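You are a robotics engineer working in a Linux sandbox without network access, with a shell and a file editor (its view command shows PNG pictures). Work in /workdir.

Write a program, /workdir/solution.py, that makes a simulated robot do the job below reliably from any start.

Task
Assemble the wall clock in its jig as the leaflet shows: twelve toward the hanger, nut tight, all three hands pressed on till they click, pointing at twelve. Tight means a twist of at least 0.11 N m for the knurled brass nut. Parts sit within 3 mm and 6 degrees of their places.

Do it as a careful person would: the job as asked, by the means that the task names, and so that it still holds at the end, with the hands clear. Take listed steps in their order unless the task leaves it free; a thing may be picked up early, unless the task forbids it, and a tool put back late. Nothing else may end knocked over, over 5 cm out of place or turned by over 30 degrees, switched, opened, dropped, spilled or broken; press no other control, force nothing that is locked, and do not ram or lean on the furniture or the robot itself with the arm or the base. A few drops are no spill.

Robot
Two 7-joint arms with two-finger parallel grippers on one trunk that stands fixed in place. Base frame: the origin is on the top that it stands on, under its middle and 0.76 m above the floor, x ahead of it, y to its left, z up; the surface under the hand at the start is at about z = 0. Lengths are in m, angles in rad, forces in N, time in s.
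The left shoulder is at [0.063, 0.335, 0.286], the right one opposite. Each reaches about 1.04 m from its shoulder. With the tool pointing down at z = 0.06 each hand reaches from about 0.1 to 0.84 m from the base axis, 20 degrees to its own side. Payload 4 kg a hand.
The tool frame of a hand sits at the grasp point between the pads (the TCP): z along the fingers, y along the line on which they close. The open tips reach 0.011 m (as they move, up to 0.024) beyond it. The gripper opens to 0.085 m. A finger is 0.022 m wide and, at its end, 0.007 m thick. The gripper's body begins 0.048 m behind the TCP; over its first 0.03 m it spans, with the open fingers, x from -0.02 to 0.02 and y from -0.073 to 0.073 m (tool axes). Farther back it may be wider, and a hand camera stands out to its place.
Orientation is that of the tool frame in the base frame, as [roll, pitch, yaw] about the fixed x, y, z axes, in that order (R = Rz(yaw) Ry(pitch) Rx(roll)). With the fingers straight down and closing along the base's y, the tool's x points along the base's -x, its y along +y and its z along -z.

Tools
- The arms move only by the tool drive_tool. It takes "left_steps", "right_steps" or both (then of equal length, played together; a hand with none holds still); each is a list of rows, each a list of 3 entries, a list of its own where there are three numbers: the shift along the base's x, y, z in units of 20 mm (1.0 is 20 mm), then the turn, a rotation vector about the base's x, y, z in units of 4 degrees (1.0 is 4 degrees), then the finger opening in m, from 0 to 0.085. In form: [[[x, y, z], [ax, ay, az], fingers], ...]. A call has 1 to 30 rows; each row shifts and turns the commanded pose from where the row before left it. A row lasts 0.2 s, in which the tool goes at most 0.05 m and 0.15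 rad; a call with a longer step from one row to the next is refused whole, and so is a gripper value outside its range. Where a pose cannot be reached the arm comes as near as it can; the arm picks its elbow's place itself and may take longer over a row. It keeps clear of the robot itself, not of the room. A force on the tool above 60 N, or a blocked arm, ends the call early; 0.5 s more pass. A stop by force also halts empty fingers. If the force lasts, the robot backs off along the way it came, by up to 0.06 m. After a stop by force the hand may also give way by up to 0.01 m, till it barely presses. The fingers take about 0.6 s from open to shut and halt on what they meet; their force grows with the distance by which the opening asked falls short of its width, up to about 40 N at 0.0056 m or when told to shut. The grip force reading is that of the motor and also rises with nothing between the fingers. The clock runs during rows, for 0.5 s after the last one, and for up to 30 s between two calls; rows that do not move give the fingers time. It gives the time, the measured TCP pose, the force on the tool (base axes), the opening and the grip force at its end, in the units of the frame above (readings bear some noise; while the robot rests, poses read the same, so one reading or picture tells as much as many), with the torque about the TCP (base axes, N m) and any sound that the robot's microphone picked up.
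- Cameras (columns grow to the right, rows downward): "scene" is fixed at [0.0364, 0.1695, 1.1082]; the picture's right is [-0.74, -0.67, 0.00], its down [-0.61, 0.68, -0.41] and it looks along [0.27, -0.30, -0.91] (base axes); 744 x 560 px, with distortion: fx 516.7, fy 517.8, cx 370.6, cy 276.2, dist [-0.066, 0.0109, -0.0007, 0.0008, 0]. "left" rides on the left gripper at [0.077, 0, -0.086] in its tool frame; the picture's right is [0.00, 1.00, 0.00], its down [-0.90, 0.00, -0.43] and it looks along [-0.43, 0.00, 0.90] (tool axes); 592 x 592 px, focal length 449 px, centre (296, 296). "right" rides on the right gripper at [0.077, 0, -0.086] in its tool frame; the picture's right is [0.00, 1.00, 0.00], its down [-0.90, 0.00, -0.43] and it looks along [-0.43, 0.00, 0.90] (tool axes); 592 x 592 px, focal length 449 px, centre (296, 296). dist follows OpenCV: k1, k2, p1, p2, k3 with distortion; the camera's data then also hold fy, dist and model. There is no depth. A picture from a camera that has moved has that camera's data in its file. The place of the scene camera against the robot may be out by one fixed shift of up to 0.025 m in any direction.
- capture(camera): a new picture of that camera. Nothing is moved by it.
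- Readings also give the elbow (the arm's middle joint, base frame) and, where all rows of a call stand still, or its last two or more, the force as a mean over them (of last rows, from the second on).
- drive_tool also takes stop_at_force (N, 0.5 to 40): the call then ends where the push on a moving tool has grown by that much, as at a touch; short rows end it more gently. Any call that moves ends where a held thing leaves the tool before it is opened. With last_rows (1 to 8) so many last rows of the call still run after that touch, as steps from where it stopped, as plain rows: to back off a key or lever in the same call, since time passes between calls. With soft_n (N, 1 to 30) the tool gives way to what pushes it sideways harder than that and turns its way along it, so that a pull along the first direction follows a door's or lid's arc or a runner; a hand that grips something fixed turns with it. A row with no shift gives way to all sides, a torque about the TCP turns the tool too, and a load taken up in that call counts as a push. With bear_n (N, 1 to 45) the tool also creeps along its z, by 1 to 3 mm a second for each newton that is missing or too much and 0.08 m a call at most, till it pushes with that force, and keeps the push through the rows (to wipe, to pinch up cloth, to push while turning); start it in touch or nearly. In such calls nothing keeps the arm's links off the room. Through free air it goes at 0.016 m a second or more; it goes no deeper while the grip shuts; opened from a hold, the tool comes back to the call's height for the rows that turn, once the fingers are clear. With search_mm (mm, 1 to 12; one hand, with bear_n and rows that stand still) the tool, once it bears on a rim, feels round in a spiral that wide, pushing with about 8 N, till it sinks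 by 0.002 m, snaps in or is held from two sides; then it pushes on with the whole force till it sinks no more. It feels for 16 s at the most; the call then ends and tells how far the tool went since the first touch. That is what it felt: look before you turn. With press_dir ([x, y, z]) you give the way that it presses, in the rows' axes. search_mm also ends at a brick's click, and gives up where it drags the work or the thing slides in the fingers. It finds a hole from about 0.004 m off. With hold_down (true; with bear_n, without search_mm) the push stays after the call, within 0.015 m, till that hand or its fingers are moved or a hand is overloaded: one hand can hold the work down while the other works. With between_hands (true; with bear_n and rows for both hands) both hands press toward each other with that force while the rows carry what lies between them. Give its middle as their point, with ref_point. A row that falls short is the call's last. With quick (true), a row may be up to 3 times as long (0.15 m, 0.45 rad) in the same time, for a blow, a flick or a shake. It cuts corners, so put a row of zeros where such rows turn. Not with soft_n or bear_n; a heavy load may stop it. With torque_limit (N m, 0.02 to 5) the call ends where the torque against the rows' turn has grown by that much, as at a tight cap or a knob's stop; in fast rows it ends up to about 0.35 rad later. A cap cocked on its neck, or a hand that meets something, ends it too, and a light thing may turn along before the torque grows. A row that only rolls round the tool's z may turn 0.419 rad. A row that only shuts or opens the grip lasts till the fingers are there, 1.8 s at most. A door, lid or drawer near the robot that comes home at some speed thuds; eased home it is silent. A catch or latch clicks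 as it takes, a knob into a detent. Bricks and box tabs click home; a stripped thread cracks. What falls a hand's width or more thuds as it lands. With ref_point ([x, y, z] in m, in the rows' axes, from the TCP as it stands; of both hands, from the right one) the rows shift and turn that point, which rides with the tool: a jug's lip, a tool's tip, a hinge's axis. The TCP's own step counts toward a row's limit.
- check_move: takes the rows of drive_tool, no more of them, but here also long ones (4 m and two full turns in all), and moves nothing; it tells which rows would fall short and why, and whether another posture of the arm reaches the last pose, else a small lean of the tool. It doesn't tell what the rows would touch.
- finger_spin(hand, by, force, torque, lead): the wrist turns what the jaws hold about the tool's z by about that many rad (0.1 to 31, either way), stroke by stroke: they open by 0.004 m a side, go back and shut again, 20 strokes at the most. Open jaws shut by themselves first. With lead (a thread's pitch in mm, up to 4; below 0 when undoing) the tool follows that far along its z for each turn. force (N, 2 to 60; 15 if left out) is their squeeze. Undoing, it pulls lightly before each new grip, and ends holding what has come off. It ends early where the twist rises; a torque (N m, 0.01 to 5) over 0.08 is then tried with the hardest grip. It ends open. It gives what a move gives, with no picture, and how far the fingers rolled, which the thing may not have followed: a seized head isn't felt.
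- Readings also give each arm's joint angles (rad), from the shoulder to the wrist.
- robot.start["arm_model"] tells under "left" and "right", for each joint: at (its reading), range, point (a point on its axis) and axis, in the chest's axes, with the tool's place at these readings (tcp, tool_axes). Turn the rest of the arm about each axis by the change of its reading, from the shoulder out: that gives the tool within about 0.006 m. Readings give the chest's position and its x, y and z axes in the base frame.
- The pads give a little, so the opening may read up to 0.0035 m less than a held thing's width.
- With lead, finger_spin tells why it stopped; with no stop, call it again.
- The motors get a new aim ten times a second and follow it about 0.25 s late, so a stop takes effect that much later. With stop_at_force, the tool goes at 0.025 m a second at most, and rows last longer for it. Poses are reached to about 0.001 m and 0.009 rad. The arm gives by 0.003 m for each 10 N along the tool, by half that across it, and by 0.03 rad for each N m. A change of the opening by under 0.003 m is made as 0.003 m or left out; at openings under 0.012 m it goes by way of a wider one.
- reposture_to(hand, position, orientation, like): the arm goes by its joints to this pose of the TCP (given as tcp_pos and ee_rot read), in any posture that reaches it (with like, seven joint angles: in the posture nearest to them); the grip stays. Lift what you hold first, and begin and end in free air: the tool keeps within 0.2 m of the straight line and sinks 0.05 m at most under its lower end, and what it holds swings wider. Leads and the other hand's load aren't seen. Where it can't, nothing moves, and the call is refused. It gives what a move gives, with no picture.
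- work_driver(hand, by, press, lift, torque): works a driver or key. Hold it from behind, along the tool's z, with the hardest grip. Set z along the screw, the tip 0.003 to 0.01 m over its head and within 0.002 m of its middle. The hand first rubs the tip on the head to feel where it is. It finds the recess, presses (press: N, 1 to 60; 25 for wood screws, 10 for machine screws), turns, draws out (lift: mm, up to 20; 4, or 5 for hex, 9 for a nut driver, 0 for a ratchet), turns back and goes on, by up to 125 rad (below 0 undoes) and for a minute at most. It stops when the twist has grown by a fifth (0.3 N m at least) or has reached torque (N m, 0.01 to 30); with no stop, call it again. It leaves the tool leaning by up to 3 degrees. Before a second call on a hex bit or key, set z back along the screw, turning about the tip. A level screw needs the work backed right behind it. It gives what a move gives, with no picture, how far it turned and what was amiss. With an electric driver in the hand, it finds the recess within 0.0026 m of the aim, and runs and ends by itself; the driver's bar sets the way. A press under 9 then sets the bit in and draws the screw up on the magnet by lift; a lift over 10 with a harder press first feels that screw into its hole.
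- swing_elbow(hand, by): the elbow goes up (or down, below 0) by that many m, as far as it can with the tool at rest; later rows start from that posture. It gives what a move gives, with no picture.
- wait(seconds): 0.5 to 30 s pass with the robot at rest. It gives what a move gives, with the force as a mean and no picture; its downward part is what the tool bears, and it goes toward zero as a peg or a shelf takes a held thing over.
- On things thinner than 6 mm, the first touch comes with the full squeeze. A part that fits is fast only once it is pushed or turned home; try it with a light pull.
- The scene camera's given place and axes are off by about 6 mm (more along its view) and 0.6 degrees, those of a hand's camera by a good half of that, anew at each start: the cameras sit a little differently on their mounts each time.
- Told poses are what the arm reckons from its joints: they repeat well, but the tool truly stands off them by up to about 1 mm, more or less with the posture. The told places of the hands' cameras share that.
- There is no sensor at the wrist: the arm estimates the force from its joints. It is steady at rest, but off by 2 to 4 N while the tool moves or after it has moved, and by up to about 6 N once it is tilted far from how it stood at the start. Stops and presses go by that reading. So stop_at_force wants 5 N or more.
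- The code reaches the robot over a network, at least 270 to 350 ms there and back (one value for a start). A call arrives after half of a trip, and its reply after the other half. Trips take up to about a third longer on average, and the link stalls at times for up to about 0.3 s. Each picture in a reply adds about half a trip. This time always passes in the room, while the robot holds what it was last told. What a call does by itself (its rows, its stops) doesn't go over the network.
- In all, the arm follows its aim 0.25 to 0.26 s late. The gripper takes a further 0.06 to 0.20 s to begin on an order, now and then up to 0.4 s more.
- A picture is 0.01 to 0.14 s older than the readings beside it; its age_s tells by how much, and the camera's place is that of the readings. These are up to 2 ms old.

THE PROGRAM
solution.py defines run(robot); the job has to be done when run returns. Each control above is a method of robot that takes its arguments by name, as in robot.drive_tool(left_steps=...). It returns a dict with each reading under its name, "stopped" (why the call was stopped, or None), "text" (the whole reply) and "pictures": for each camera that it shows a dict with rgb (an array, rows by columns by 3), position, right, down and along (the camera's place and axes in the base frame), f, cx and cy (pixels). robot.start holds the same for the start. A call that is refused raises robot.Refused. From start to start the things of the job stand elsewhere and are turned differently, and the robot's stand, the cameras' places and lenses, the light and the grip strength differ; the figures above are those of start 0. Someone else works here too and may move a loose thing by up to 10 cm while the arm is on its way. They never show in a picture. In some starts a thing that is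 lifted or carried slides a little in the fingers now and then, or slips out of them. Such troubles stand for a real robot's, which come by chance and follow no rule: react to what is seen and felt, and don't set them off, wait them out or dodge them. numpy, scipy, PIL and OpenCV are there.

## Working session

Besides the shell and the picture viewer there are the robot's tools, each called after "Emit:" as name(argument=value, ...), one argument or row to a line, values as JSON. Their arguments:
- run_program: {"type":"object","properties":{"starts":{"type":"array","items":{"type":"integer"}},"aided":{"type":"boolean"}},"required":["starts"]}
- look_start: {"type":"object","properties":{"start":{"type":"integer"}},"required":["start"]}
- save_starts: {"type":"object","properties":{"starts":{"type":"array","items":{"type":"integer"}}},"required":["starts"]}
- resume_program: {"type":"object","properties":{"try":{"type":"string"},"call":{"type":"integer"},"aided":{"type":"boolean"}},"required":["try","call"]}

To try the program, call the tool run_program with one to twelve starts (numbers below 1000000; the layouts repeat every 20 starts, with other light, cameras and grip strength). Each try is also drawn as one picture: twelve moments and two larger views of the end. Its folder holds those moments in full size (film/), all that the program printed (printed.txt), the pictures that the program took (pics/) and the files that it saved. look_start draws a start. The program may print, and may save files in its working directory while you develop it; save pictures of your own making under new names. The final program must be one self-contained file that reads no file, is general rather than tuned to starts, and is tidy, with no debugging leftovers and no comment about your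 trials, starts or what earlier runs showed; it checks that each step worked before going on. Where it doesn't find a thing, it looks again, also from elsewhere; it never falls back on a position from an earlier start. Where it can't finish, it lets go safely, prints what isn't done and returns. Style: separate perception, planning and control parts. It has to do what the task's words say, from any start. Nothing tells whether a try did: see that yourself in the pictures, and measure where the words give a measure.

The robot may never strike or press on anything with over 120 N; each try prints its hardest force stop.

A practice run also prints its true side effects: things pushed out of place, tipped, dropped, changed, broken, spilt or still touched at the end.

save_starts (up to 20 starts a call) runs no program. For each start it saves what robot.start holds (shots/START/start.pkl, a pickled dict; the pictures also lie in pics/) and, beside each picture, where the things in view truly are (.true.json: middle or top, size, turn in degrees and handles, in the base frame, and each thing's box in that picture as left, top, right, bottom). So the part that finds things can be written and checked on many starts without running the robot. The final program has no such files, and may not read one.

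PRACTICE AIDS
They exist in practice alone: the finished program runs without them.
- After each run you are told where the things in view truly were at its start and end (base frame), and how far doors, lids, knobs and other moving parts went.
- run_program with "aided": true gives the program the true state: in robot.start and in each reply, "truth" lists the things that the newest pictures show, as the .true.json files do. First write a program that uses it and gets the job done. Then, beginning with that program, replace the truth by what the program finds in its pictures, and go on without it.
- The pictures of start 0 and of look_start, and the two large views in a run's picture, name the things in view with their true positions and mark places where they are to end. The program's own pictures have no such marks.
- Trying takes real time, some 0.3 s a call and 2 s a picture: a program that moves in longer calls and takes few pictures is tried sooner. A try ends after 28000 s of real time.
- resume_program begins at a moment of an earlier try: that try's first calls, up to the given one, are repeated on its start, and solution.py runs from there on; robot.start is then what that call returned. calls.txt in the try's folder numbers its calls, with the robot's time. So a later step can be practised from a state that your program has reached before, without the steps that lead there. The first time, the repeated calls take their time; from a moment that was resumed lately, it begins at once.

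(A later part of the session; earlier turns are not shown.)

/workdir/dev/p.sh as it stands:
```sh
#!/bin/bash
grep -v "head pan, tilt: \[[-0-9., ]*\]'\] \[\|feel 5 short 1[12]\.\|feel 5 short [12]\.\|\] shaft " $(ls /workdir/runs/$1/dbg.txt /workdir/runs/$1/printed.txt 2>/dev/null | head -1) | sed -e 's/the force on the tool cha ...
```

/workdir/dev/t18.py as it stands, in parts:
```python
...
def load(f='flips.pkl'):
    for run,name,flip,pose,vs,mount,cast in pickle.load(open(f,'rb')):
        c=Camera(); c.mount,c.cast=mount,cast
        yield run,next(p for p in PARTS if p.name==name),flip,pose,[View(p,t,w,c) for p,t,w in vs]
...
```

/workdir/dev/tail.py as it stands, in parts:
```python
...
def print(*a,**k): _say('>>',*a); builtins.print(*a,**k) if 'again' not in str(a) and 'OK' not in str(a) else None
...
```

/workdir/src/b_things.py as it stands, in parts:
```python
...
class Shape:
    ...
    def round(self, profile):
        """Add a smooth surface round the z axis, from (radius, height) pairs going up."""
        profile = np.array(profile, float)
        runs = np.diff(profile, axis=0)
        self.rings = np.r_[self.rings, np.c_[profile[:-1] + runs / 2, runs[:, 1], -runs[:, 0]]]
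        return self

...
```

```bash
cd /workdir; for s in 700 701 705 710 320; do echo == $s; grep -h "SPIN\|PLACED\|TWIST\|PULL\|END\|heard\|>>\|confirm hour\|^\[[0-9 cp]*\] \[" runs/036_start$s/dbg.txt | sed -e 's/the force on the tool changed.*got/F/; s/array//; s/  */ /g' | cut -c1-175; done
```

```text
== 700
[212 c108 p36] PLACED 80 nut yaw -12.0 z [0.073, 0.081] dial -87.0 mov -90.0
[284 c121 p40] SPIN 12.57 0.16 False (['12.566', '5'], 0.0952, ([ 0.2, 0.6, -0.8, 2.1, 0.7, 0.7, 1.7]), 0) nut yaw -12.0 z [0.071, 0.079] dial -87.0 mov -90.0
[351 c130 p42] SPIN 12.57 0.16 False (['12.566', '5'], 0.0941, ([ 0.2, 0.6, -0.8, 2.1, 0.7, 0.7, 1.7]), 0) nut yaw -10.0 z [0.069, 0.077] dial -89.0 mov -91.0
[417 c139 p44] SPIN 12.57 0.16 False (['12.566', '5'], 0.0933, ([ 0.2, 0.6, -0.8, 2.1, 0.7, 0.7, 1.7]), 0) nut yaw -4.0 z [0.067, 0.075] dial -89.0 mov -90.0
[448 c148 p46] SPIN 2.31 0.16 True (['0.209', '2'], 0.093, ([ 0.8, 0.4, -0. , 2.1, 0. , 0.6, -0.4]), 156) nut yaw -24.0 z [0.067, 0.075] dial -88.0 mov -89.0
[469 c156 p48] SPIN 0.60 0.16 True (['0.035', '2'], 0.0944, ([ 0.8, 0.4, 0. , 2.1, -0. , 0.6, -0.7]), 174) nut yaw -34.0 z [0.067, 0.075] dial -88.0 mov -89.0
[491 c164 p50] SPIN 0.60 0.16 True (['0.035', '2'], 0.0944, ([ 0.8, 0.4, 0. , 2.1, 0. , 0.6, -0.6]), 171) nut yaw -36.0 z [0.067, 0.075] dial -88.0 mov -89.0
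[528 c178 p54] SPIN -0.80 0.09 True (['-0.035', '2'], 0.0938, ([ 0.7, 0.4, -0.1, 2.1, 0.1, 0.6, 1.9]), 23) nut yaw -38.0 z [0.067, 0.075] dial -90.0 mov -91.0
[550 c186 p56] SPIN -0.80 0.12 True (['-0.017', '2'], 0.0941, ([ 0.7, 0.4, -0.1, 2.1, 0.1, 0.6, 1.8]), 26) nut yaw -35.0 z [0.067, 0.075] dial -90.0 mov -91.0
[571 c194 p58] SPIN -0.80 0.15 True (['-0.035', '2'], 0.0939, ([ 0.7, 0.4, -0.1, 2.1, 0.1, 0.6, 1.8]), 29) nut yaw -32.0 z [0.067, 0.075] dial -90.0 mov -91.0
[593 c202 p60] SPIN -0.80 0.19 True (['-0.175', '2'], 0.0938, ([ 0.7, 0.4, -0.1, 2.1, 0.1, 0.6, 1.6]), 35) nut yaw -25.0 z [0.067, 0.075] dial -90.0 mov -91.0
[610 c210 p62] SPIN -0.80 0.25 False (['-0.803', '1'], 0.0946, ([ 0.7, 0.4, -0.2, 2.1, 0.1, 0.6, 1.1]), 66) nut yaw 22.0 z [0.067, 0.075] dial -88.0 mov -89.0
[633 c218 p64] SPIN -3.14 0.32 False (['-3.142', '2'], 0.0945, ([ 1.1, 0.5, 0.5, 2.1, -0.3, 0.6, -0.8]), 200) nut yaw -159.0 z [0.067, 0.075] dial -88.0 mov -90.0
[678 c231 p68] SPIN 8.08 0.16 True (['3.683', '3'], 0.0946, ([ 0.4, 0.5, -0.6, 2.1, 0.5, 0.6, 1.8]), 4) nut yaw -26.0 z [0.067, 0.075] dial -88.0 mov -89.0
[704 c239 p70] SPIN 0.60 0.16 True (['0.035', '2'], 0.0939, ([ 0.9, 0.4, 0.1, 2.1, -0.1, 0.6, -0.6]), 173) nut yaw -34.0 z [0.067, 0.075] dial -88.0 mov -89.0
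[725 c247 p72] SPIN 0.60 0.16 True (['0.035', '2'], 0.094, ([ 0.9, 0.4, 0.1, 2.1, -0.1, 0.6, -0.6]), 172) nut yaw -36.0 z [0.067, 0.075] dial -88.0 mov -89.0
[743 c256 p76] confirm hour hand 2 [244.2 -54.9 52.9] t[-1. 1.] h-0.0 0.45 TRUE [243.5 -55. ] z54 h0 t0
[777 c273 p80] confirm hour hand 2 [305.7 80.6 77.5] t[ 6. -1.] h0.5 0.40 TRUE [304.5 80.7] z74 h1 t6
[790 c278 p80] !! drive_tool stopped in row 12 (left hand): F ['heard: snap'] [0.3067, 0.0782, 0.1058] 0.0076 
[802 c284 p82] confirm hour hand 2 [306.3 80.6 75.5] t[-0. -2.] h0.7 0.39 TRUE [304.5 79.7] z76 h1 t0
[812 c288 p84] confirm hour hand 2 [306.3 80.4 75.1] t[-0. -2.] h0.6 0.38 TRUE [304.5 79.7] z76 h1 t0
[816 c291 p85] confirm hour hand 3 [306.2 80.3 75.1] t[-0. -2.] h0.7 0.38 TRUE [304.5 79.7] z76 h1 t0
[822 c294 p85] TWIST
[837 c302 p87] confirm hour hand 2 [306.6 80.1 75.4] t[-0. -2.] h0.2 0.41 TRUE [305.5 79.7] z76 h1 t0
[837 c304 p89] END nut yaw -37.0 z [0.067, 0.075] dial -89.0 mov -90.0 TRUE [305.5 79.7] z76 h1 t0
[842 c306 p89] >> The clock is assembled.
== 701
[214 c111 p36] PLACED 80 nut yaw -10.0 z [0.073, 0.081] dial -88.0 mov -90.0
[286 c124 p40] SPIN 12.57 0.16 False (['12.566', '5'], 0.0953, ([ 0. , 0.5, -0.9, 2.2, 0.7, 0.6, 1.7]), 0) nut yaw -8.0 z [0.071, 0.079] dial -90.0 mov -91.0
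[353 c133 p42] SPIN 12.57 0.16 False (['12.566', '5'], 0.0942, ([ 0. , 0.6, -0.9, 2.2, 0.7, 0.7, 1.7]), -1) nut yaw -3.0 z [0.069, 0.077] dial -91.0 mov -91.0
[420 c142 p44] SPIN 12.57 0.16 False (['12.566', '5'], 0.0943, ([ 0. , 0.5, -0.9, 2.2, 0.7, 0.7, 1.7]), 0) nut yaw -1.0 z [0.067, 0.075] dial -93.0 mov -91.0
[451 c151 p46] SPIN 7.94 0.16 True (['0.314', '2'], 0.0955, ([ 0.7, 0.4, 0. , 2.2, -0. , 0.5, -0.3]), 157) nut yaw -21.0 z [0.067, 0.075] dial -91.0 mov -89.0
[473 c159 p48] SPIN 0.60 0.16 True (['0.332', '2'], 0.0947, ([ 0.7, 0.4, -0. , 2.2, 0. , 0.5, -0.3]), 156) nut yaw -23.0 z [0.067, 0.075] dial -91.0 mov -89.0
[496 c167 p50] SPIN 0.60 0.16 True (['0.384', '2'], 0.0948, ([ 0.7, 0.4, -0. , 2.2, 0. , 0.5, -0.3]), 154) nut yaw -24.0 z [0.067, 0.075] dial -92.0 mov -89.0
[533 c181 p54] SPIN -0.80 0.09 True (['-0.017', '2'], 0.0937, ([ 0.6, 0.4, -0.1, 2.2, 0.1, 0.5, 2. ]), 23) nut yaw -26.0 z [0.067, 0.075] dial -94.0 mov -91.0
[554 c189 p56] SPIN -0.80 0.12 True (['-0.192', '2'], 0.0941, ([ 0.6, 0.4, -0. , 2.2, 0. , 0.5, 1.8]), 38) nut yaw -23.0 z [0.067, 0.075] dial -93.0 mov -91.0
[576 c197 p58] SPIN -0.80 0.15 True (['-0.192', '2'], 0.0944, ([ 0.7, 0.4, -0. , 2.2, 0. , 0.5, 1.7]), 43) nut yaw -17.0 z [0.067, 0.075] dial -93.0 mov -91.0
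[592 c205 p60] SPIN -0.80 0.19 False (['-0.803', '1'], 0.0945, ([ 0.6, 0.4, -0.1, 2.2, 0.1, 0.5, 1.2]), 66) nut yaw 29.0 z [0.067, 0.075] dial -91.0 mov -89.0
[615 c213 p62] SPIN -3.14 0.32 False (['-3.142', '2'], 0.0951, ([ 1.1, 0.4, 0.5, 2.2, -0.4, 0.6, -0.7]), 200) nut yaw -151.0 z [0.068, 0.076] dial -92.0 mov -90.0
[662 c234 p67] >> nut: the fingers met something; trying again
[707 c248 p71] SPIN 10.62 0.16 True (['3.683', '3'], 0.0954, ([ 0.2, 0.5, -0.6, 2.2, 0.5, 0.6, 1.8]), 6) nut yaw -22.0 z [0.067, 0.075] dial -88.0 mov -89.0
[733 c256 p73] SPIN 0.60 0.16 True (['0.332', '2'], 0.0947, ([ 0.6, 0.4, -0.1, 2.2, 0.1, 0.5, -0.3]), 154) nut yaw -23.0 z [0.067, 0.075] dial -88.0 mov -89.0
[755 c264 p75] SPIN 0.60 0.16 True (['0.035', '2'], 0.0942, ([ 0.7, 0.4, -0. , 2.2, 0. , 0.5, -0.6]), 172) nut yaw -24.0 z [0.067, 0.075] dial -88.0 mov -89.0
[807 c290 p83] confirm hour hand 2 [302.6 130.4 77.5] t[ 6. -1.] h0.2 0.43 TRUE [304.5 129.7] z74 h1 t6
[820 c295 p83] !! drive_tool stopped in row 12 (left hand): F ['heard: snap'] [0.3036, 0.1292, 0.1054] 0.0088 
[832 c301 p85] confirm hour hand 2 [303.2 130.9 75.7] t[ 0. -2.] h0.4 0.43 TRUE [305.5 129.7] z76 h1 t0
[842 c305 p87] confirm hour hand 2 [303.2 130.8 75.4] t[ 0. -2.] h0.4 0.46 TRUE [305.5 129.7] z76 h1 t0
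[847 c308 p88] confirm hour hand 3 [303.2 130.8 75.3] t[ 0. -2.] h0.4 0.45 TRUE [305.5 129.7] z76 h1 t0
[852 c311 p88] PULL
[854 c314 p90] [0.2, 0.3, -2.3] nut yaw -24.0 z [0.069, 0.077] dial -89.0 mov -89.0 [0.062, 0.075]
[856 c317 p92] [0.2, 0.1, -2.3] nut yaw -24.0 z [0.071, 0.079] dial -89.0 mov -89.0 [0.064, 0.077]
[870 c324 p94] confirm hour hand 2 [303. 131. 75.4] t[-0. -2.] h0.3 0.44 TRUE [304.5 129.7] z76 h1 t0
[870 c326 p96] END nut yaw -24.0 z [0.067, 0.075] dial -89.0 mov -89.0 TRUE [304.5 129.7] z76 h1 t0
[875 c328 p96] >> The clock is assembled.
== 705
[213 c111 p36] PLACED 0 nut yaw -90.0 z [0.073, 0.081] dial -88.0 mov -90.0
[288 c124 p40] SPIN 12.57 0.16 False (['12.566', '5'], 0.0953, ([ 0.1, 0.5, -0.9, 2.2, 0.7, 0.7, 1.7]), 0) nut yaw -90.0 z [0.071, 0.079] dial -89.0 mov -91.0
[356 c133 p42] SPIN 12.57 0.16 False (['12.566', '5'], 0.0939, ([ 0. , 0.5, -0.9, 2.2, 0.7, 0.7, 1.7]), 0) nut yaw -89.0 z [0.069, 0.077] dial -90.0 mov -91.0
[422 c142 p44] SPIN 12.57 0.16 False (['12.566', '5'], 0.0948, ([ 0.1, 0.5, -0.9, 2.2, 0.7, 0.7, 1.7]), 0) nut yaw -89.0 z [0.067, 0.075] dial -92.0 mov -91.0
[453 c151 p46] SPIN 4.75 0.16 True (['0.192', '2'], 0.0957, ([ 0.6, 0.4, -0. , 2.2, 0. , 0.5, -0.4]), 163) nut yaw -105.0 z [0.067, 0.075] dial -90.0 mov -89.0
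[475 c159 p48] SPIN 0.60 0.16 True (['0.175', '2'], 0.0946, ([ 0.6, 0.4, -0.1, 2.2, 0.1, 0.5, -0.4]), 159) nut yaw -106.0 z [0.067, 0.075] dial -90.0 mov -89.0
[497 c167 p50] SPIN 0.60 0.16 True (['0.175', '2'], 0.0945, ([ 0.6, 0.4, -0.1, 2.2, 0.1, 0.5, -0.4]), 158) nut yaw -107.0 z [0.067, 0.075] dial -90.0 mov -89.0
[534 c181 p54] SPIN -0.80 0.09 True (['-0.017', '2'], 0.0946, ([ 0.5, 0.4, -0.2, 2.2, 0.2, 0.5, 1.9]), 22) nut yaw -109.0 z [0.067, 0.075] dial -92.0 mov -91.0
[555 c189 p56] SPIN -0.80 0.12 True (['-0.035', '2'], 0.0938, ([ 0.5, 0.4, -0.2, 2.2, 0.2, 0.5, 1.8]), 25) nut yaw -108.0 z [0.067, 0.075] dial -92.0 mov -91.0
[577 c197 p58] SPIN -0.80 0.15 True (['-0.436', '2'], 0.0943, ([ 0.6, 0.4, -0.1, 2.2, 0.1, 0.5, 1.5]), 47) nut yaw -105.0 z [0.067, 0.075] dial -92.0 mov -91.0
[594 c205 p60] SPIN -0.80 0.19 False (['-0.803', '1'], 0.0943, ([ 0.5, 0.4, -0.2, 2.2, 0.2, 0.5, 1.1]), 66) nut yaw -59.0 z [0.067, 0.075] dial -89.0 mov -89.0
[617 c213 p62] SPIN -3.14 0.32 False (['-3.142', '2'], 0.0952, ([ 1. , 0.4, 0.4, 2.2, -0.3, 0.6, -0.7]), 200) nut yaw 121.0 z [0.067, 0.075] dial -90.0 mov -90.0
[662 c226 p66] SPIN 11.25 0.16 True (['3.683', '3'], 0.0948, ([ 0.3, 0.4, -0.6, 2.2, 0.4, 0.6, 1.7]), 17) nut yaw -101.0 z [0.067, 0.075] dial -89.0 mov -89.0
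[688 c234 p68] SPIN 0.60 0.16 True (['0.175', '2'], 0.0946, ([ 0.7, 0.4, -0. , 2.2, 0. , 0.5, -0.4]), 162) nut yaw -105.0 z [0.067, 0.075] dial -89.0 mov -89.0
[709 c242 p70] SPIN 0.60 0.16 True (['0.175', '2'], 0.0942, ([ 0.6, 0.4, -0.1, 2.2, 0. , 0.5, -0.3]), 158) nut yaw -107.0 z [0.067, 0.075] dial -90.0 mov -89.0
[761 c267 p78] confirm hour hand 2 [304.6 131.5 77.2] t[ 6. -1.] h0.4 0.43 TRUE [304.5 129.7] z74 h1 t6
[774 c272 p78] !! drive_tool stopped in row 14 (left hand): F ['heard: snap'] [0.3046, 0.1306, 0.1057] 0.0085 
[786 c278 p80] confirm hour hand 2 [305.1 131.4 75.3] t[ 0. -1.] h0.1 0.44 TRUE [305.5 129.7] z76 h1 t0
[797 c282 p82] confirm hour hand 2 [305.1 131.1 75.6] t[ 0. -2.] h0.1 0.44 TRUE [305.5 129.7] z76 h1 t0
[801 c285 p83] confirm hour hand 3 [305.2 131.1 75.5] t[ 0. -1.] h0.2 0.44 TRUE [305.5 129.7] z76 h1 t0
[807 c288 p83] TWIST
[822 c296 p85] confirm hour hand 2 [304.7 131. 76. ] t[ 0. -1.] h0.7 0.46 TRUE [304.5 129.7] z76 h1 t0
[822 c298 p87] END nut yaw -107.0 z [0.067, 0.075] dial -90.0 mov -89.0 TRUE [304.5 129.7] z76 h1 t0
[828 c300 p87] >> The clock is assembled.
== 710
[209 c109 p36] PLACED 0 nut yaw -90.0 z [0.073, 0.081] dial -87.0 mov -90.0
[284 c122 p40] SPIN 12.57 0.16 False (['12.566', '5'], 0.095, ([ 0.2, 0.6, -0.8, 2.1, 0.7, 0.7, 1.7]), 0) nut yaw -90.0 z [0.071, 0.079] dial -88.0 mov -90.0
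[351 c131 p42] SPIN 12.57 0.16 False (['12.566', '5'], 0.0944, ([ 0.2, 0.6, -0.8, 2.1, 0.7, 0.7, 1.7]), 0) nut yaw -90.0 z [0.069, 0.077] dial -88.0 mov -90.0
[418 c140 p44] SPIN 12.57 0.16 False (['12.566', '5'], 0.0937, ([ 0.2, 0.6, -0.8, 2.1, 0.7, 0.7, 1.7]), 0) nut yaw -90.0 z [0.067, 0.075] dial -90.0 mov -91.0
[448 c149 p46] SPIN 4.87 0.16 True (['0.035', '2'], 0.0958, ([ 0.9, 0.4, 0.1, 2.1, -0.1, 0.6, -0.5]), 169) nut yaw -102.0 z [0.067, 0.075] dial -88.0 mov -89.0
[470 c157 p48] SPIN 0.60 0.16 True (['0.035', '2'], 0.0943, ([ 0.9, 0.4, 0.1, 2.1, -0.1, 0.6, -0.5]), 171) nut yaw -101.0 z [0.067, 0.075] dial -88.0 mov -89.0
[491 c165 p50] SPIN 0.60 0.16 True (['0.035', '2'], 0.0949, ([ 0.9, 0.4, 0.1, 2.1, -0.1, 0.6, -0.5]), 168) nut yaw -104.0 z [0.067, 0.075] dial -89.0 mov -89.0
[523 c178 p54] SPIN -0.80 0.09 True (['-0.017', '2'], 0.095, ([ 0.4, 0.5, -0.6, 2.1, 0.4, 0.6, 1.5]), 22) nut yaw -100.0 z [0.067, 0.075] dial -90.0 mov -91.0
[545 c186 p56] SPIN -0.80 0.12 True (['-0.035', '2'], 0.0941, ([ 0.4, 0.5, -0.5, 2.1, 0.4, 0.6, 1.4]), 30) nut yaw -88.0 z [0.067, 0.075] dial -90.0 mov -91.0
[561 c194 p58] SPIN -0.80 0.15 False (['-0.803', '1'], 0.0946, ([ 0.5, 0.5, -0.4, 2.1, 0.3, 0.6, 0.8]), 66) nut yaw -42.0 z [0.067, 0.075] dial -88.0 mov -89.0
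[584 c202 p60] SPIN -3.14 0.32 False (['-3.142', '2'], 0.0954, ([ 1. , 0.4, 0.2, 2.1, -0.2, 0.6, -1. ]), 200) nut yaw 138.0 z [0.068, 0.076] dial -88.0 mov -90.0
[629 c215 p64] SPIN 9.94 0.16 True (['4.084', '3'], 0.0955, ([ 0.2, 0.6, -0.8, 2.1, 0.7, 0.7, 1.8]), -6) nut yaw -99.0 z [0.067, 0.075] dial -89.0 mov -90.0
[659 c224 p66] SPIN 0.60 0.16 True (['0.035', '2'], 0.0959, ([ 0.9, 0.4, 0.1, 2.1, -0.1, 0.6, -0.5]), 170) nut yaw -102.0 z [0.067, 0.075] dial -88.0 mov -89.0
[680 c232 p68] SPIN 0.60 0.16 True (['0.035', '2'], 0.0948, ([ 0.9, 0.4, 0.1, 2.1, -0.1, 0.6, -0.6]), 170) nut yaw -102.0 z [0.067, 0.075] dial -88.0 mov -89.0
[731 c257 p76] confirm hour hand 2 [305.3 80. 77.4] t[ 6. -1.] h0.2 0.40 TRUE [304.5 80.7] z74 h1 t6
[743 c262 p76] !! drive_tool stopped in row 14 (left hand): F ['heard: snap'] [0.305, 0.08, 0.1055] 0.0032 
[756 c268 p78] confirm hour hand 2 [305.7 79.5 75.6] t[-0. -2.] h-0.1 0.40 TRUE [304.5 80. ] z76 h0 t0
[766 c272 p80] confirm hour hand 2 [305.8 79.7 75.5] t[-0. -3.] h-0.2 0.40 TRUE [304.5 80. ] z76 h0 t0
[771 c275 p81] confirm hour hand 3 [305.6 79.5 75.6] t[-0. -2.] h-0.1 0.39 TRUE [304.5 80. ] z76 h0 t0
[777 c278 p81] PULL
[778 c281 p83] [-2.5, 0.3, -2.9] nut yaw -103.0 z [0.068, 0.077] dial -89.0 mov -90.0 [0.061, 0.075]
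[781 c284 p85] [-2.5, 0.7, -2.7] nut yaw -103.0 z [0.07, 0.078] dial -89.0 mov -90.0 [0.063, 0.077]
[795 c291 p87] confirm hour hand 2 [305.7 79.3 75.7] t[ 0. -1.] h-0.1 0.42 TRUE [304.5 80. ] z76 h0 t0
[795 c293 p89] END nut yaw -103.0 z [0.067, 0.075] dial -89.0 mov -90.0 TRUE [304.5 80. ] z76 h0 t0
[801 c295 p89] >> The clock is assembled.
== 320
[214 c109 p36] PLACED 80 nut yaw -10.0 z [0.073, 0.081] dial -88.0 mov -90.0
[287 c122 p40] SPIN 12.57 0.16 False (['12.566', '5'], 0.0953, ([ 0.2, 0.6, -0.8, 2.1, 0.6, 0.7, 1.7]), 0) nut yaw -10.0 z [0.071, 0.079] dial -88.0 mov -90.0
[354 c131 p42] SPIN 12.57 0.16 False (['12.566', '5'], 0.0935, ([ 0.2, 0.6, -0.8, 2.1, 0.7, 0.7, 1.7]), 0) nut yaw -8.0 z [0.069, 0.077] dial -90.0 mov -91.0
[421 c140 p44] SPIN 12.57 0.16 False (['12.566', '5'], 0.0937, ([ 0.2, 0.6, -0.8, 2.1, 0.7, 0.7, 1.7]), 0) nut yaw -7.0 z [0.067, 0.075] dial -92.0 mov -91.0
[452 c149 p46] SPIN 5.27 0.16 True (['0.314', '2'], 0.0956, ([ 0.8, 0.4, 0.1, 2.1, -0. , 0.6, -0.4]), 159) nut yaw -22.0 z [0.067, 0.075] dial -91.0 mov -89.0
[474 c157 p48] SPIN 0.60 0.16 True (['0.035', '2'], 0.0945, ([ 0.9, 0.4, 0.1, 2.1, -0.1, 0.6, -0.6]), 173) nut yaw -32.0 z [0.067, 0.075] dial -91.0 mov -89.0
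[496 c165 p50] SPIN 0.60 0.16 True (['0.035', '2'], 0.0951, ([ 0.9, 0.4, 0.1, 2.1, -0.1, 0.6, -0.6]), 174) nut yaw -34.0 z [0.067, 0.075] dial -91.0 mov -89.0
[533 c179 p54] SPIN -0.80 0.09 True (['-0.035', '2'], 0.0941, ([ 0.7, 0.4, -0.1, 2.1, 0.1, 0.6, 1.9]), 23) nut yaw -36.0 z [0.067, 0.075] dial -93.0 mov -91.0
[554 c187 p56] SPIN -0.80 0.12 True (['-0.035', '2'], 0.0943, ([ 0.7, 0.4, -0.1, 2.1, 0.1, 0.6, 1.8]), 26) nut yaw -33.0 z [0.067, 0.075] dial -93.0 mov -91.0
[575 c195 p58] SPIN -0.80 0.15 True (['-0.035', '2'], 0.0944, ([ 0.7, 0.4, -0.1, 2.1, 0.1, 0.6, 1.8]), 28) nut yaw -32.0 z [0.067, 0.075] dial -93.0 mov -91.0
[597 c203 p60] SPIN -0.80 0.19 True (['-0.035', '2'], 0.0944, ([ 0.7, 0.4, -0.1, 2.1, 0.1, 0.6, 1.7]), 32) nut yaw -27.0 z [0.067, 0.075] dial -93.0 mov -91.0
[614 c211 p62] SPIN -0.80 0.25 False (['-0.803', '1'], 0.0947, ([ 0.7, 0.4, -0.2, 2.1, 0.1, 0.6, 1.1]), 65) nut yaw 18.0 z [0.067, 0.075] dial -90.0 mov -89.0
[637 c219 p64] SPIN -3.14 0.32 False (['-3.142', '2'], 0.095, ([ 1.1, 0.5, 0.4, 2.1, -0.3, 0.6, -0.8]), 200) nut yaw -161.0 z [0.067, 0.075] dial -91.0 mov -90.0
[708 c245 p71] SPIN 8.88 0.16 True (['3.805', '3'], 0.0958, ([ 0.4, 0.5, -0.6, 2.1, 0.5, 0.6, 1.6]), 15) nut yaw -18.0 z [0.067, 0.075] dial -87.0 mov -89.0
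[734 c253 p73] SPIN 0.60 0.16 True (['0.035', '2'], 0.095, ([ 0.8, 0.4, 0.1, 2.1, -0. , 0.6, -0.6]), 172) nut yaw -29.0 z [0.067, 0.075] dial -87.0 mov -89.0
[755 c261 p75] SPIN 0.60 0.16 True (['0.035', '2'], 0.0944, ([ 0.8, 0.4, 0.1, 2.1, -0. , 0.6, -0.6]), 174) nut yaw -35.0 z [0.067, 0.075] dial -87.0 mov -89.0
[808 c286 p83] confirm hour hand 2 [305.6 79.5 77.4] t[ 6. -1.] h0.9 0.43 TRUE [304.5 79.7] z74 h1 t6
[821 c291 p83] !! drive_tool stopped in row 14 (left hand): F ['heard: snap'] [0.3048, 0.0788, 0.1057] 0.0088 
[833 c297 p85] confirm hour hand 2 [306.2 79.6 76.1] t[ 0. -1.] h0.6 0.43 TRUE [305.5 79.7] z76 h1 t0
[844 c301 p87] confirm hour hand 2 [306.4 79.6 75.7] t[ 0. -1.] h0.5 0.44 TRUE [305.5 79.7] z76 h1 t0
[849 c304 p88] confirm hour hand 3 [306.3 79.6 75.6] t[ 0. -1.] h0.6 0.43 TRUE [305.5 79.7] z76 h1 t0
[855 c307 p88] TWIST
[869 c315 p90] confirm hour hand 2 [306. 79.4 76. ] t[ 0. -1.] h1.0 0.45 TRUE [304.5 79.7] z76 h1 t0
[869 c317 p92] END nut yaw -35.0 z [0.067, 0.075] dial -87.0 mov -89.0 TRUE [304.5 79.7] z76 h1 t0
[876 c319 p92] >> The clock is assembled.
```

```bash
cd /workdir; dev/p.sh 036_start709 1 70 | cut -c1-200
```

```text
[44 c25 p8] calib 0.131
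[52 c27 p8] home left
[70 c36 p12] survey mov [256.8 130.2 40. ] t[0. 0.] h-0.1 board h-0.04 datum -0.52 mount [ 3.4 -2.5 0.7] off [ 1.1 0.4 -0.1] cast [3.4 6.7]
[84 c45 p15] held gasket [-0.5 -0.7 -0.1] [ 2.1 -0.2 -0. ] TRUE [307. -6.] z62 h0 t3
[109 c55 p18] confirm gasket 2 [257.5 130.1 57.3] t[ 1. -0.] h0.8 0.38 TRUE [255. 130.] z57 h0 t0
[115 c57 p18] home left
[131 c66 p21] held dial [ 0.6 -2.6 5.6] [ 4.9 0.6 -0. ] TRUE [255. 330.] z46 h35 t5
[134 c68 p22] held dial [-6.5 -4.1 8.4] [ 7.4 -4. 2.8] TRUE [261. 311.] z38 h29 t10
[141 c70 p23] held dial [ 6.1 1.5 -2.2] [-2.6 -1.2 -3.3] TRUE [250. 129.] z96 h6 t3
[144 c72 p24] held dial [ 6.1 1.6 -2.3] [-2.6 -1.2 -3.3] TRUE [251. 104.] z103 h5 t3
[150 c74 p24] !! drive_tool the held thing left the tool [] [0.261, 0.0561, 0.0924] 0.0 
[150 c74 p24] >> dial: it left the fingers; trying again
[163 c80 p25] home left
[182 c88 p29] inspect dial [266.1 69. 71.5] t[ 4. -25.] h-0.6 0.69 TRUE [265. 66.] z35 h-2 t25
[182 c88 p29] grasp dial (([265.1, -9.4, 69.2]), ([-1.5, 25. , 3.6]), 'cost 0.7 open 20 spare 1.7', ([ 0. , -72.5, 9. ]), False)
[192 c90 p30] confirm dial 4 [266. 68.9 72.1] t[ 3. -25.] h-0.8 0.65 TRUE [265. 66.] z35 h-2 t25
[199 c95 p31] held dial [ 0.6 -1.3 -0.5] [-0.3 0.4 -0.2] TRUE [265. 66.] z38 h-2 t25
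[207 c98 p32] feel 5 short 31.6 F [0.9, -0.5, -0.2]
[209 c100 p33] held dial [-0.1 0.2 -1.1] [-0.9 -0.2 -0. ] TRUE [256. 130.] z97 h2 t1
[214 c102 p33] !! drive_tool the held thing left the tool [] [0.2589, 0.0594, 0.0939] 0.0 
[214 c102 p33] >> dial: it left the fingers; trying again
[239 c113 p37] inspect dial [263. 67.7 71.1] t[ 4. -25.] h1.2 0.68 TRUE [262. 64.] z35 h0 t25
[239 c113 p37] grasp dial (([264.4, -10.6, 69.1]), ([ 0.3, 24.7, 4.2]), 'cost 0.7 open 20 spare 1.8', ([ 0. , -72.5, 9. ]), False)
[251 c115 p38] confirm dial 4 [263.1 67.6 71.9] t[ 4. -25.] h1.2 0.66 TRUE [262. 64.] z35 h0 t25
[259 c120 p39] held dial [ 0.5 -1.2 -1. ] [-0.6 0.4 -0.1] TRUE [262. 65.] z40 h0 t25
[264 c122 p40] held dial [-14.8 -0.4 2.8] [ 0.3 -14.5 9.6] TRUE [269. 130.] z75 h-7 t14
[274 c126 p41] !! drive_tool the held thing left the tool [] [0.2582, 0.0591, 0.0985] 0.0 
[274 c126 p41] feel 5 short 6.7 F [1.2, -0.5, 2.3]
[274 c126 p41] >> dial: it left the fingers; trying again
[282 c130 p41] home left
[301 c138 p45] inspect dial [260.7 110.9 60.5] t[ 0. -0.] h-0.0 0.46 TRUE [259. 111.] z60 h0 t0
[309 c140 p46] confirm dial 4 [260.7 110.8 60.7] t[-0. -0.] h-0.0 0.67 TRUE [259. 111.] z60 h0 t0
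[318 c145 p47] held dial [-0.3 -1.5 -0.1] [0.6 0. 0.5] TRUE [260. 109.] z87 h0 t1
[324 c148 p48] feel 5 short 31.2 F [0.3, 0.6, -0.4]
[325 c150 p49] held dial [-0. 0.1 -0.8] [-0.6 -0.1 -0. ] TRUE [256. 130.] z97 h2 t0
[328 c151 p49] feel 5 short 29.9 F [2.4, -1.4, -0.7]
[334 c155 p50] feel 5 short 29.2 F [1.0, -0.9, -0.4]
[339 c159 p51] feel 5 short 28.7 F [0.3, -0.3, 0.2]
[345 c163 p52] feel 5 short 25.8 F [1.0, -1.0, 1.5]
[351 c167 p53] feel 5 short 28.7 F [0.9, 0.4, 3.6]
[357 c171 p54] feel 5 short 27.9 F [1.4, -0.5, 1.7]
[362 c175 p55] feel 5 short 30.8 F [0.3, -1.2, 0.4]
[368 c179 p56] feel 5 short 28.7 F [-0.6, -1.7, 1.9]
[374 c183 p57] feel 5 short 26.2 F [1.7, -1.8, 2.6]
[379 c187 p58] feel 5 short 27.8 F [0.6, -2.0, 0.0]
[385 c191 p59] feel 5 short 27.0 F [0.1, -2.3, 2.6]
[390 c195 p60] feel 5 short 29.4 F [1.2, -1.6, 0.1]
[396 c199 p61] feel 5 short 29.7 F [1.5, -1.5, -0.1]
[398 c201 p62] set down [306.9 230.3 56.2] t[0. 0.] h-0.2 [ 0. 0. -0.]
[445 c218 p68] inspect dial [308.1 229.5 46.2] t[ 2. -4.] h-0.3 0.47 TRUE [307. 229.] z38 h0 t4
[445 c218 p68] grasp dial (([327.3, 157.6, 70.7]), ([14.6, 3.8, 1.9]), 'cost 0.5 open 20 spare 3.0', ([ 18.8, -70. , 9. ]), False)
[456 c220 p69] confirm dial 4 [308. 229.4 46.2] t[ 2. -4.] h-0.4 0.66 TRUE [307. 229.] z38 h0 t4
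[464 c225 p70] held dial [ 1.8 -1.4 0.6] [-0. 0. -1.3] TRUE [306. 228.] z52 h1 t4
[474 c228 p71] feel 5 short 9.0 F [2.0, -2.6, 1.3]
[476 c230 p72] held dial [ 0.3 -0.2 2.8] [ 0.7 1.1 -0.5] TRUE [256. 130.] z90 h3 t2
[479 c232 p73] held dial [ 0.3 -0.3 3. ] [ 0.9 1.1 -0.5] TRUE [255. 105.] z98 h3 t2
[485 c234 p73] !! drive_tool the held thing left the tool [] [0.2763, 0.061, 0.0977] 0.0 
[485 c234 p73] feel 5 short 4.7 F [1.4, -1.3, 1.3]
[485 c234 p73] >> dial: it left the fingers; trying again
[510 c245 p77] inspect dial [260.7 111.8 60.9] t[ 0. -0.] h-5.6 0.47 TRUE [259. 111.] z60 h-5 t0
[521 c247 p78] confirm dial 4 [260.6 111.8 61. ] t[-0. -0.] h-5.6 0.68 TRUE [259. 111.] z60 h-5 t0
[530 c252 p79] held dial [ 0.2 -1.4 0.7] [-0.3 0.1 0. ] TRUE [259. 110.] z92 h-5 t0
[537 c255 p80] feel 5 short 30.9 F [0.9, -0.8, 0.3]
[538 c257 p81] held dial [-0.1 0.1 -0.8] [-0.7 -0.4 0. ] TRUE [256. 130.] z96 h2 t1
[541 c258 p81] feel 5 short 31.0 F [0.8, -1.1, -0.2]
[546 c262 p82] feel 5 short 30.6 F [0.8, -1.8, -0.6]
[553 c266 p83] !! drive_tool the held thing left the tool [] [0.2584, 0.0586, 0.0912] 0.0 
[553 c266 p83] >> dial: it left the fingers; trying again
[578 c277 p87] inspect dial [260.1 111.6 60.5] t[ 0. -0.] h0.2 0.47 TRUE [259. 111.] z60 h0 t0
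[590 c279 p88] confirm dial 4 [260.1 111.5 60.6] t[-0. -0.] h0.2 0.67 TRUE [259. 111.] z60 h0 t0
```

```bash
cd /workdir/dev; cat > t30.py <<'E'
import pickle,glob,numpy as np,re,sys
np.set_printoptions(precision=2,suppress=True,linewidth=250)
st,L=pickle.load(open('/workdir/runs/%s/log.pkl'%sys.argv[1],'rb'))
for i in range(int(sys.argv[2])-1,int(sys.argv[3])):
    n,kw,r=L[i]
    if n=='capture': continue
    print(i+1,n[:5],{k:v for k,v in kw.items() if 'steps' not in k and k not in('like','position','orientation','hand')},np.round(np.array(r['left_tcp_pos'])*1000,1),np.round(np.degrees(r['left_ee_rot']),1),r['left_force'],round(r['left_width']*1000,1),np.array(r['left_joint angles']),(r['stopped'] or '')[:20],r.get('heard',''))
E
python t30.py 035_start705 64 86; echo; python t30.py 036_start709 56 72; python - <<'E'
import pickle,glob,numpy as np
for f in sorted(glob.glob('/workdir/runs/03[56]*/log.pkl')):
    st,L=pickle.load(open(f,'rb')); q=np.array([r['left_joint angles'] for n,kw,r in L[3:] if n!='capture']); idx=[i+4 for i,(n,kw,r) in enumerate(L[3:]) if n!='capture']
    bad=[k for k,a in zip(idx,q) if a[1]<0 or abs(a[2])>1.2]
    print(f.split('/')[-2],bad[:25])
E
```

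```text
64 drive {} [303.7 130.5 108.4] [ 180.     1.6 -180. ] [0.1, 1.0, 0.5] 41.1 [ 0.18  0.43 -0.68  2.22  0.5   0.62  1.92]  
65 drive {} [305.  132.4 122.2] [-179.9    0.1  -90. ] [-0.7, 1.5, 0.1] 85.3 [ 0.44  0.34 -0.3   2.19  0.17  0.64  0.71]  
67 drive {} [306.3 129.5 122.1] [-179.9    0.2  179.7] [-0.6, 0.8, 1.2] 85.3 [ 0.13  0.41 -0.71  2.18  0.43  0.69  2.01]  
69 drive {} [306.  129.9 229.3] [-179.9    0.3  179.9] [0.5, 0.7, -1.0] 85.3 [-0.07  0.2  -0.87  1.99  0.18  1.03  2.26]  
70 repos {} [250.2  79.6 319.5] [179.9   0.  179.9] [1.4, 0.8, 0.0] 85.3 [ 0.58  0.04 -0.35  1.79  0.01  1.32  2.21]  
71 drive {} [321.4 329.9 208.1] [180.   -0.1 179.9] [-0.1, 0.6, 1.4] 85.3 [ 1.57 -0.08  1.54  2.22  0.1   0.93  3.06]  
73 drive {} [344.7 270.3 107.7] [-179.9   -0.4 -145.3] [0.1, 1.1, 1.3] 19.7 [ 2.63 -0.41  2.32  2.31  0.53  0.61  1.83]  
75 drive {} [345.3 270.5 101.1] [-179.8   -0.4 -145.4] [0.0, 1.6, 0.5] 19.7 [ 2.65 -0.43  2.34  2.32  0.56  0.59  1.8 ]  
76 drive {'stop_at_force': 5} [346.2 270.7  79.4] [-179.8   -0.4 -145.3] [0.5, 0.8, 0.9] 19.7 [ 2.74 -0.48  2.46  2.33  0.62  0.51  1.75]  
77 drive {} [346.2 270.7  79.7] [-179.8   -0.3 -145.3] [0.6, 0.7, 1.4] 6.5 [ 2.74 -0.48  2.45  2.34  0.62  0.51  1.75]  
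78 drive {} [345.7 270.8  92. ] [-179.7   -0.3 -145.3] [0.2, 0.7, -1.3] 6.5 [ 2.69 -0.45  2.4   2.33  0.58  0.55  1.78]  
80 drive {} [309.   61.8 128.5] [ 179.9   -0.1 -177.4] [-0.4, 1.4, -0.4] 6.5 [ 3.06 -0.95  1.65  2.06  1.03  1.24  1.24]  
82 drive {'stop_at_force': 5} [310.2  61.8 122.5] [ 179.9    0.2 -176.9] [-0.2, 1.1, 0.2] 6.5 [ 3.06 -0.98  1.64  2.07  1.06  1.25  1.2 ]  
83 drive {} [309.6  61.8 159.7] [ 179.9    0.2 -176.9] [-0.1, 1.3, 0.1] 6.5 [ 3.03 -0.93  1.56  2.02  0.97  1.32  1.25]  
84 drive {} [309.8  62.  162.6] [ 179.9    0.2 -176.9] [0.3, 1.4, -0.5] 6.5 [ 3.03 -0.92  1.55  2.02  0.97  1.32  1.26]  
85 drive {} [352.9 158.   97.7] [-179.7    0.2 -179.9] [0.1, 1.4, 0.6] 6.5 [ 2.75 -1.06  1.6   2.19  1.16  1.26  1.41]  
86 drive {'stop_at_force': 5} [353.4 158.2  86.8] [-179.7    0.1 -179.9] [1.0, 1.6, 2.0] 6.5 [ 2.76 -1.08  1.63  2.2   1.19  1.24  1.4 ] stopped in row 4 (le 

56 drive {} [264.3 132.7 230.3] [-179.7    0.3 -179.8] [0.8, -0.4, 0.0] 85.1 [-0.08  0.09 -0.89  2.07  0.09  1.01  2.28]  
57 repos {} [249.9  80.  319.7] [ 179.9    0.1 -179.8] [0.5, -0.8, 0.1] 85.1 [ 0.69  0.03 -0.24  1.79  0.01  1.32  2.21]  
58 drive {} [278.8 333.3 201.1] [-179.9   -0.1  179.6] [0.8, -0.2, 1.2] 85.1 [ 0.69 -0.11  0.67  2.32  0.08  0.91  3.07]  
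60 drive {} [295.8 270.8 109.1] [-179.7    0.5 -145.4] [0.3, -0.6, 0.7] 19.5 [ 0.69  0.23  0.53  2.44 -0.24  0.5   2.58]  
62 drive {} [296.  270.3 102.3] [-179.6    0.5 -145.4] [-0.7, -1.1, 1.0] 19.5 [ 0.67  0.26  0.51  2.46 -0.27  0.46  2.61]  
63 drive {'stop_at_force': 5} [296.  270.3  81.6] [-179.6    0.5 -145.4] [-0.1, 0.0, 1.4] 19.5 [ 0.59  0.33  0.42  2.48 -0.36  0.37  2.69]  
64 drive {} [295.9 270.5  81.7] [-179.6    0.5 -145.5] [0.2, 1.6, 1.9] 6.3 [ 0.59  0.33  0.42  2.48 -0.36  0.37  2.7 ]  
65 drive {} [295.  271.1  92.5] [-179.8    0.5 -145.6] [-1.4, 5.0, -3.9] 6.9 [ 0.62  0.29  0.46  2.47 -0.31  0.42  2.65]  
67 drive {} [293.9 249.5  99.1] [ 179.8    0.8 -145.9] [-1.8, 13.3, -4.0] 7.9 [ 0.77  0.28  0.52  2.44 -0.28  0.46  2.53]  
69 drive {} [258.6  54.6 129.5] [ 172.9   -3.8 -174.8] [-0.4, -0.5, -0.8] 6.9 [ 1.21  0.43  0.35  2.   -0.17  0.89  2.29]  
71 drive {} [259.1  29.8 137.6] [ 172.6   -3.6 -175.3] [-1.6, 0.4, 0.2] 6.9 [ 1.23  0.45  0.34  1.92 -0.16  0.94  2.25]  
035_start700 [11, 121, 125, 126, 127, 128, 129, 130, 131, 132, 133, 134, 135, 136]
035_start701 [11, 121, 122, 123, 127, 128]
035_start702 [11, 13, 23, 24, 26, 57, 119, 120, 122, 123, 124]
035_start703 [11, 13, 21, 23, 24, 26, 57, 139, 143, 144, 145, 146, 147, 148, 149, 150, 151, 152, 153, 154]
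035_start704 [11, 13, 23, 24, 26, 57, 132, 133, 135, 136, 138, 139, 140, 141, 142, 143, 144, 145, 146, 147, 148, 149]
035_start705 [11, 71, 73, 75, 76, 77, 78, 80, 82, 83, 84, 85, 86, 87, 88, 89, 90, 91, 178, 179, 180, 184, 185, 186, 187]
035_start706 [11, 13, 23, 24, 26, 58, 124, 125, 127, 128, 130, 131]
035_start707 [11, 13, 23, 24, 26, 62, 132, 133, 134, 138, 139, 140, 141, 142, 143, 144, 145, 146, 147, 148, 149]
035_start708 [11, 13, 23, 24, 26, 57, 120, 121, 122, 126, 127, 128, 129, 130, 131, 132, 133, 134, 135, 136, 137]
035_start709 [11, 13, 23, 24, 26, 61, 123, 124, 126, 127, 129, 130]
035_start710 [11, 120, 127, 128, 129, 130, 131, 132, 133, 134, 135, 136, 137, 138, 432, 453, 455, 461, 463, 469, 471]
035_start711 [11, 131, 132, 133, 137, 138, 139, 140, 141, 142, 143, 144, 145, 146, 147, 148]
036_start320 [11]
036_start700 [11]
036_start701 [11, 125, 134, 143]
036_start702 [11, 13, 23, 24, 26, 58, 128, 137, 146]
036_start703 [11, 13, 21, 23, 24, 26, 57, 125, 134, 143]
036_start705 [11, 134, 143]
036_start709 [11, 13, 23, 24, 26, 58, 78, 81, 106, 131, 211, 238, 270, 351, 353, 355, 357, 391, 392, 395, 477, 481, 507, 508, 511]
036_start710 [11]
```

```bash
cd /workdir; grep -h "held dial" runs/035*/dbg.txt runs/036_start70[0-5]/dbg.txt | cut -c1-80 | awk '{print}' | head -30; grep -h "held dial" runs/024*/dbg.txt | wc -l
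```

```text
[111 c63 p21]  held dial [ 1.  -1.3  0.4] [ 0.4  1.2 -0.6] 
[118 c65 p22]  held dial [ 0.7 -0.1  0.9] [ 0.5 -0.1 -4. ] 
[110 c63 p21]  held dial [-0.9 -1.7  5.5] [ 4.  -0.4  0.5] 
[113 c65 p22]  held dial [-0.7 -2.2  7.6] [ 5.8 -0.2  0.4] 
[115 c65 p21]  held dial [ 0.8 -1.3  1.8] [ 1.7  0.2 -0. ] 
[114 c65 p21]  held dial [ 1.7 -1.1  0.7] [ 0.9  1.3 -0.2] 
[119 c65 p21]  held dial [ 0.  -0.5  0.8] [0.6 0.  0.2] 
[140 c79 p25]  held dial [-0.6 -1.1 -0.2] [ 0.4 -0.2  0.4] 
[210 c107 p32]  held dial [ 0.3 -1.1 -0.4] [ 0.3  0.3 -0.4] 
[116 c66 p21]  held dial [ 1.1 -0.7  0.8] [ 0.9  0.5 -0.4] 
[129 c70 p22]  held dial [ 0.7 -0.9 -0.2] [ 0.2  0.4 -0.4] 
[118 c65 p21]  held dial [-0.1 -1.  -0. ] [0.4 0.5 0.3] 
[130 c69 p22]  held dial [ 0.5 -1.6  1.4] [ 1.2  0.3 -0.3] 
[112 c64 p21]  held dial [-0.7 -1.1  0.5] [0.1 0.1 1. ] 
[110 c63 p21]  held dial [ 0.8 -1.4  0.9] [ 1.1  0.3 -0.3] 
[113 c63 p21]  held dial [ 0.5 -1.3 -0.7] [-0.1  0.4 -0.1]  TRUE [305. 280.] z61
[112 c63 p21]  held dial [-0.5 -1.3  0.5] [ 0.7 -0.3  0.4]  TRUE [305. 329.] z60
[118 c66 p21]  held dial [ 2.2 -1.3  2.4] [ 2.1  1.8 -1.2]  TRUE [255. 329.] z55
[121 c68 p22]  held dial [ 2.5 -1.3  2.4] [ 2.1  1.8 -1.3]  TRUE [254. 304.] z64
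[116 c65 p21]  held dial [ 1.7 -1.2  0.5] [ 1.4  1.1 -0.6]  TRUE [255. 279.] z57
[112 c63 p21]  held dial [-0.2 -1.1  1.1] [ 0.8 -0.5  0.2]  TRUE [305. 329.] z59
14
```

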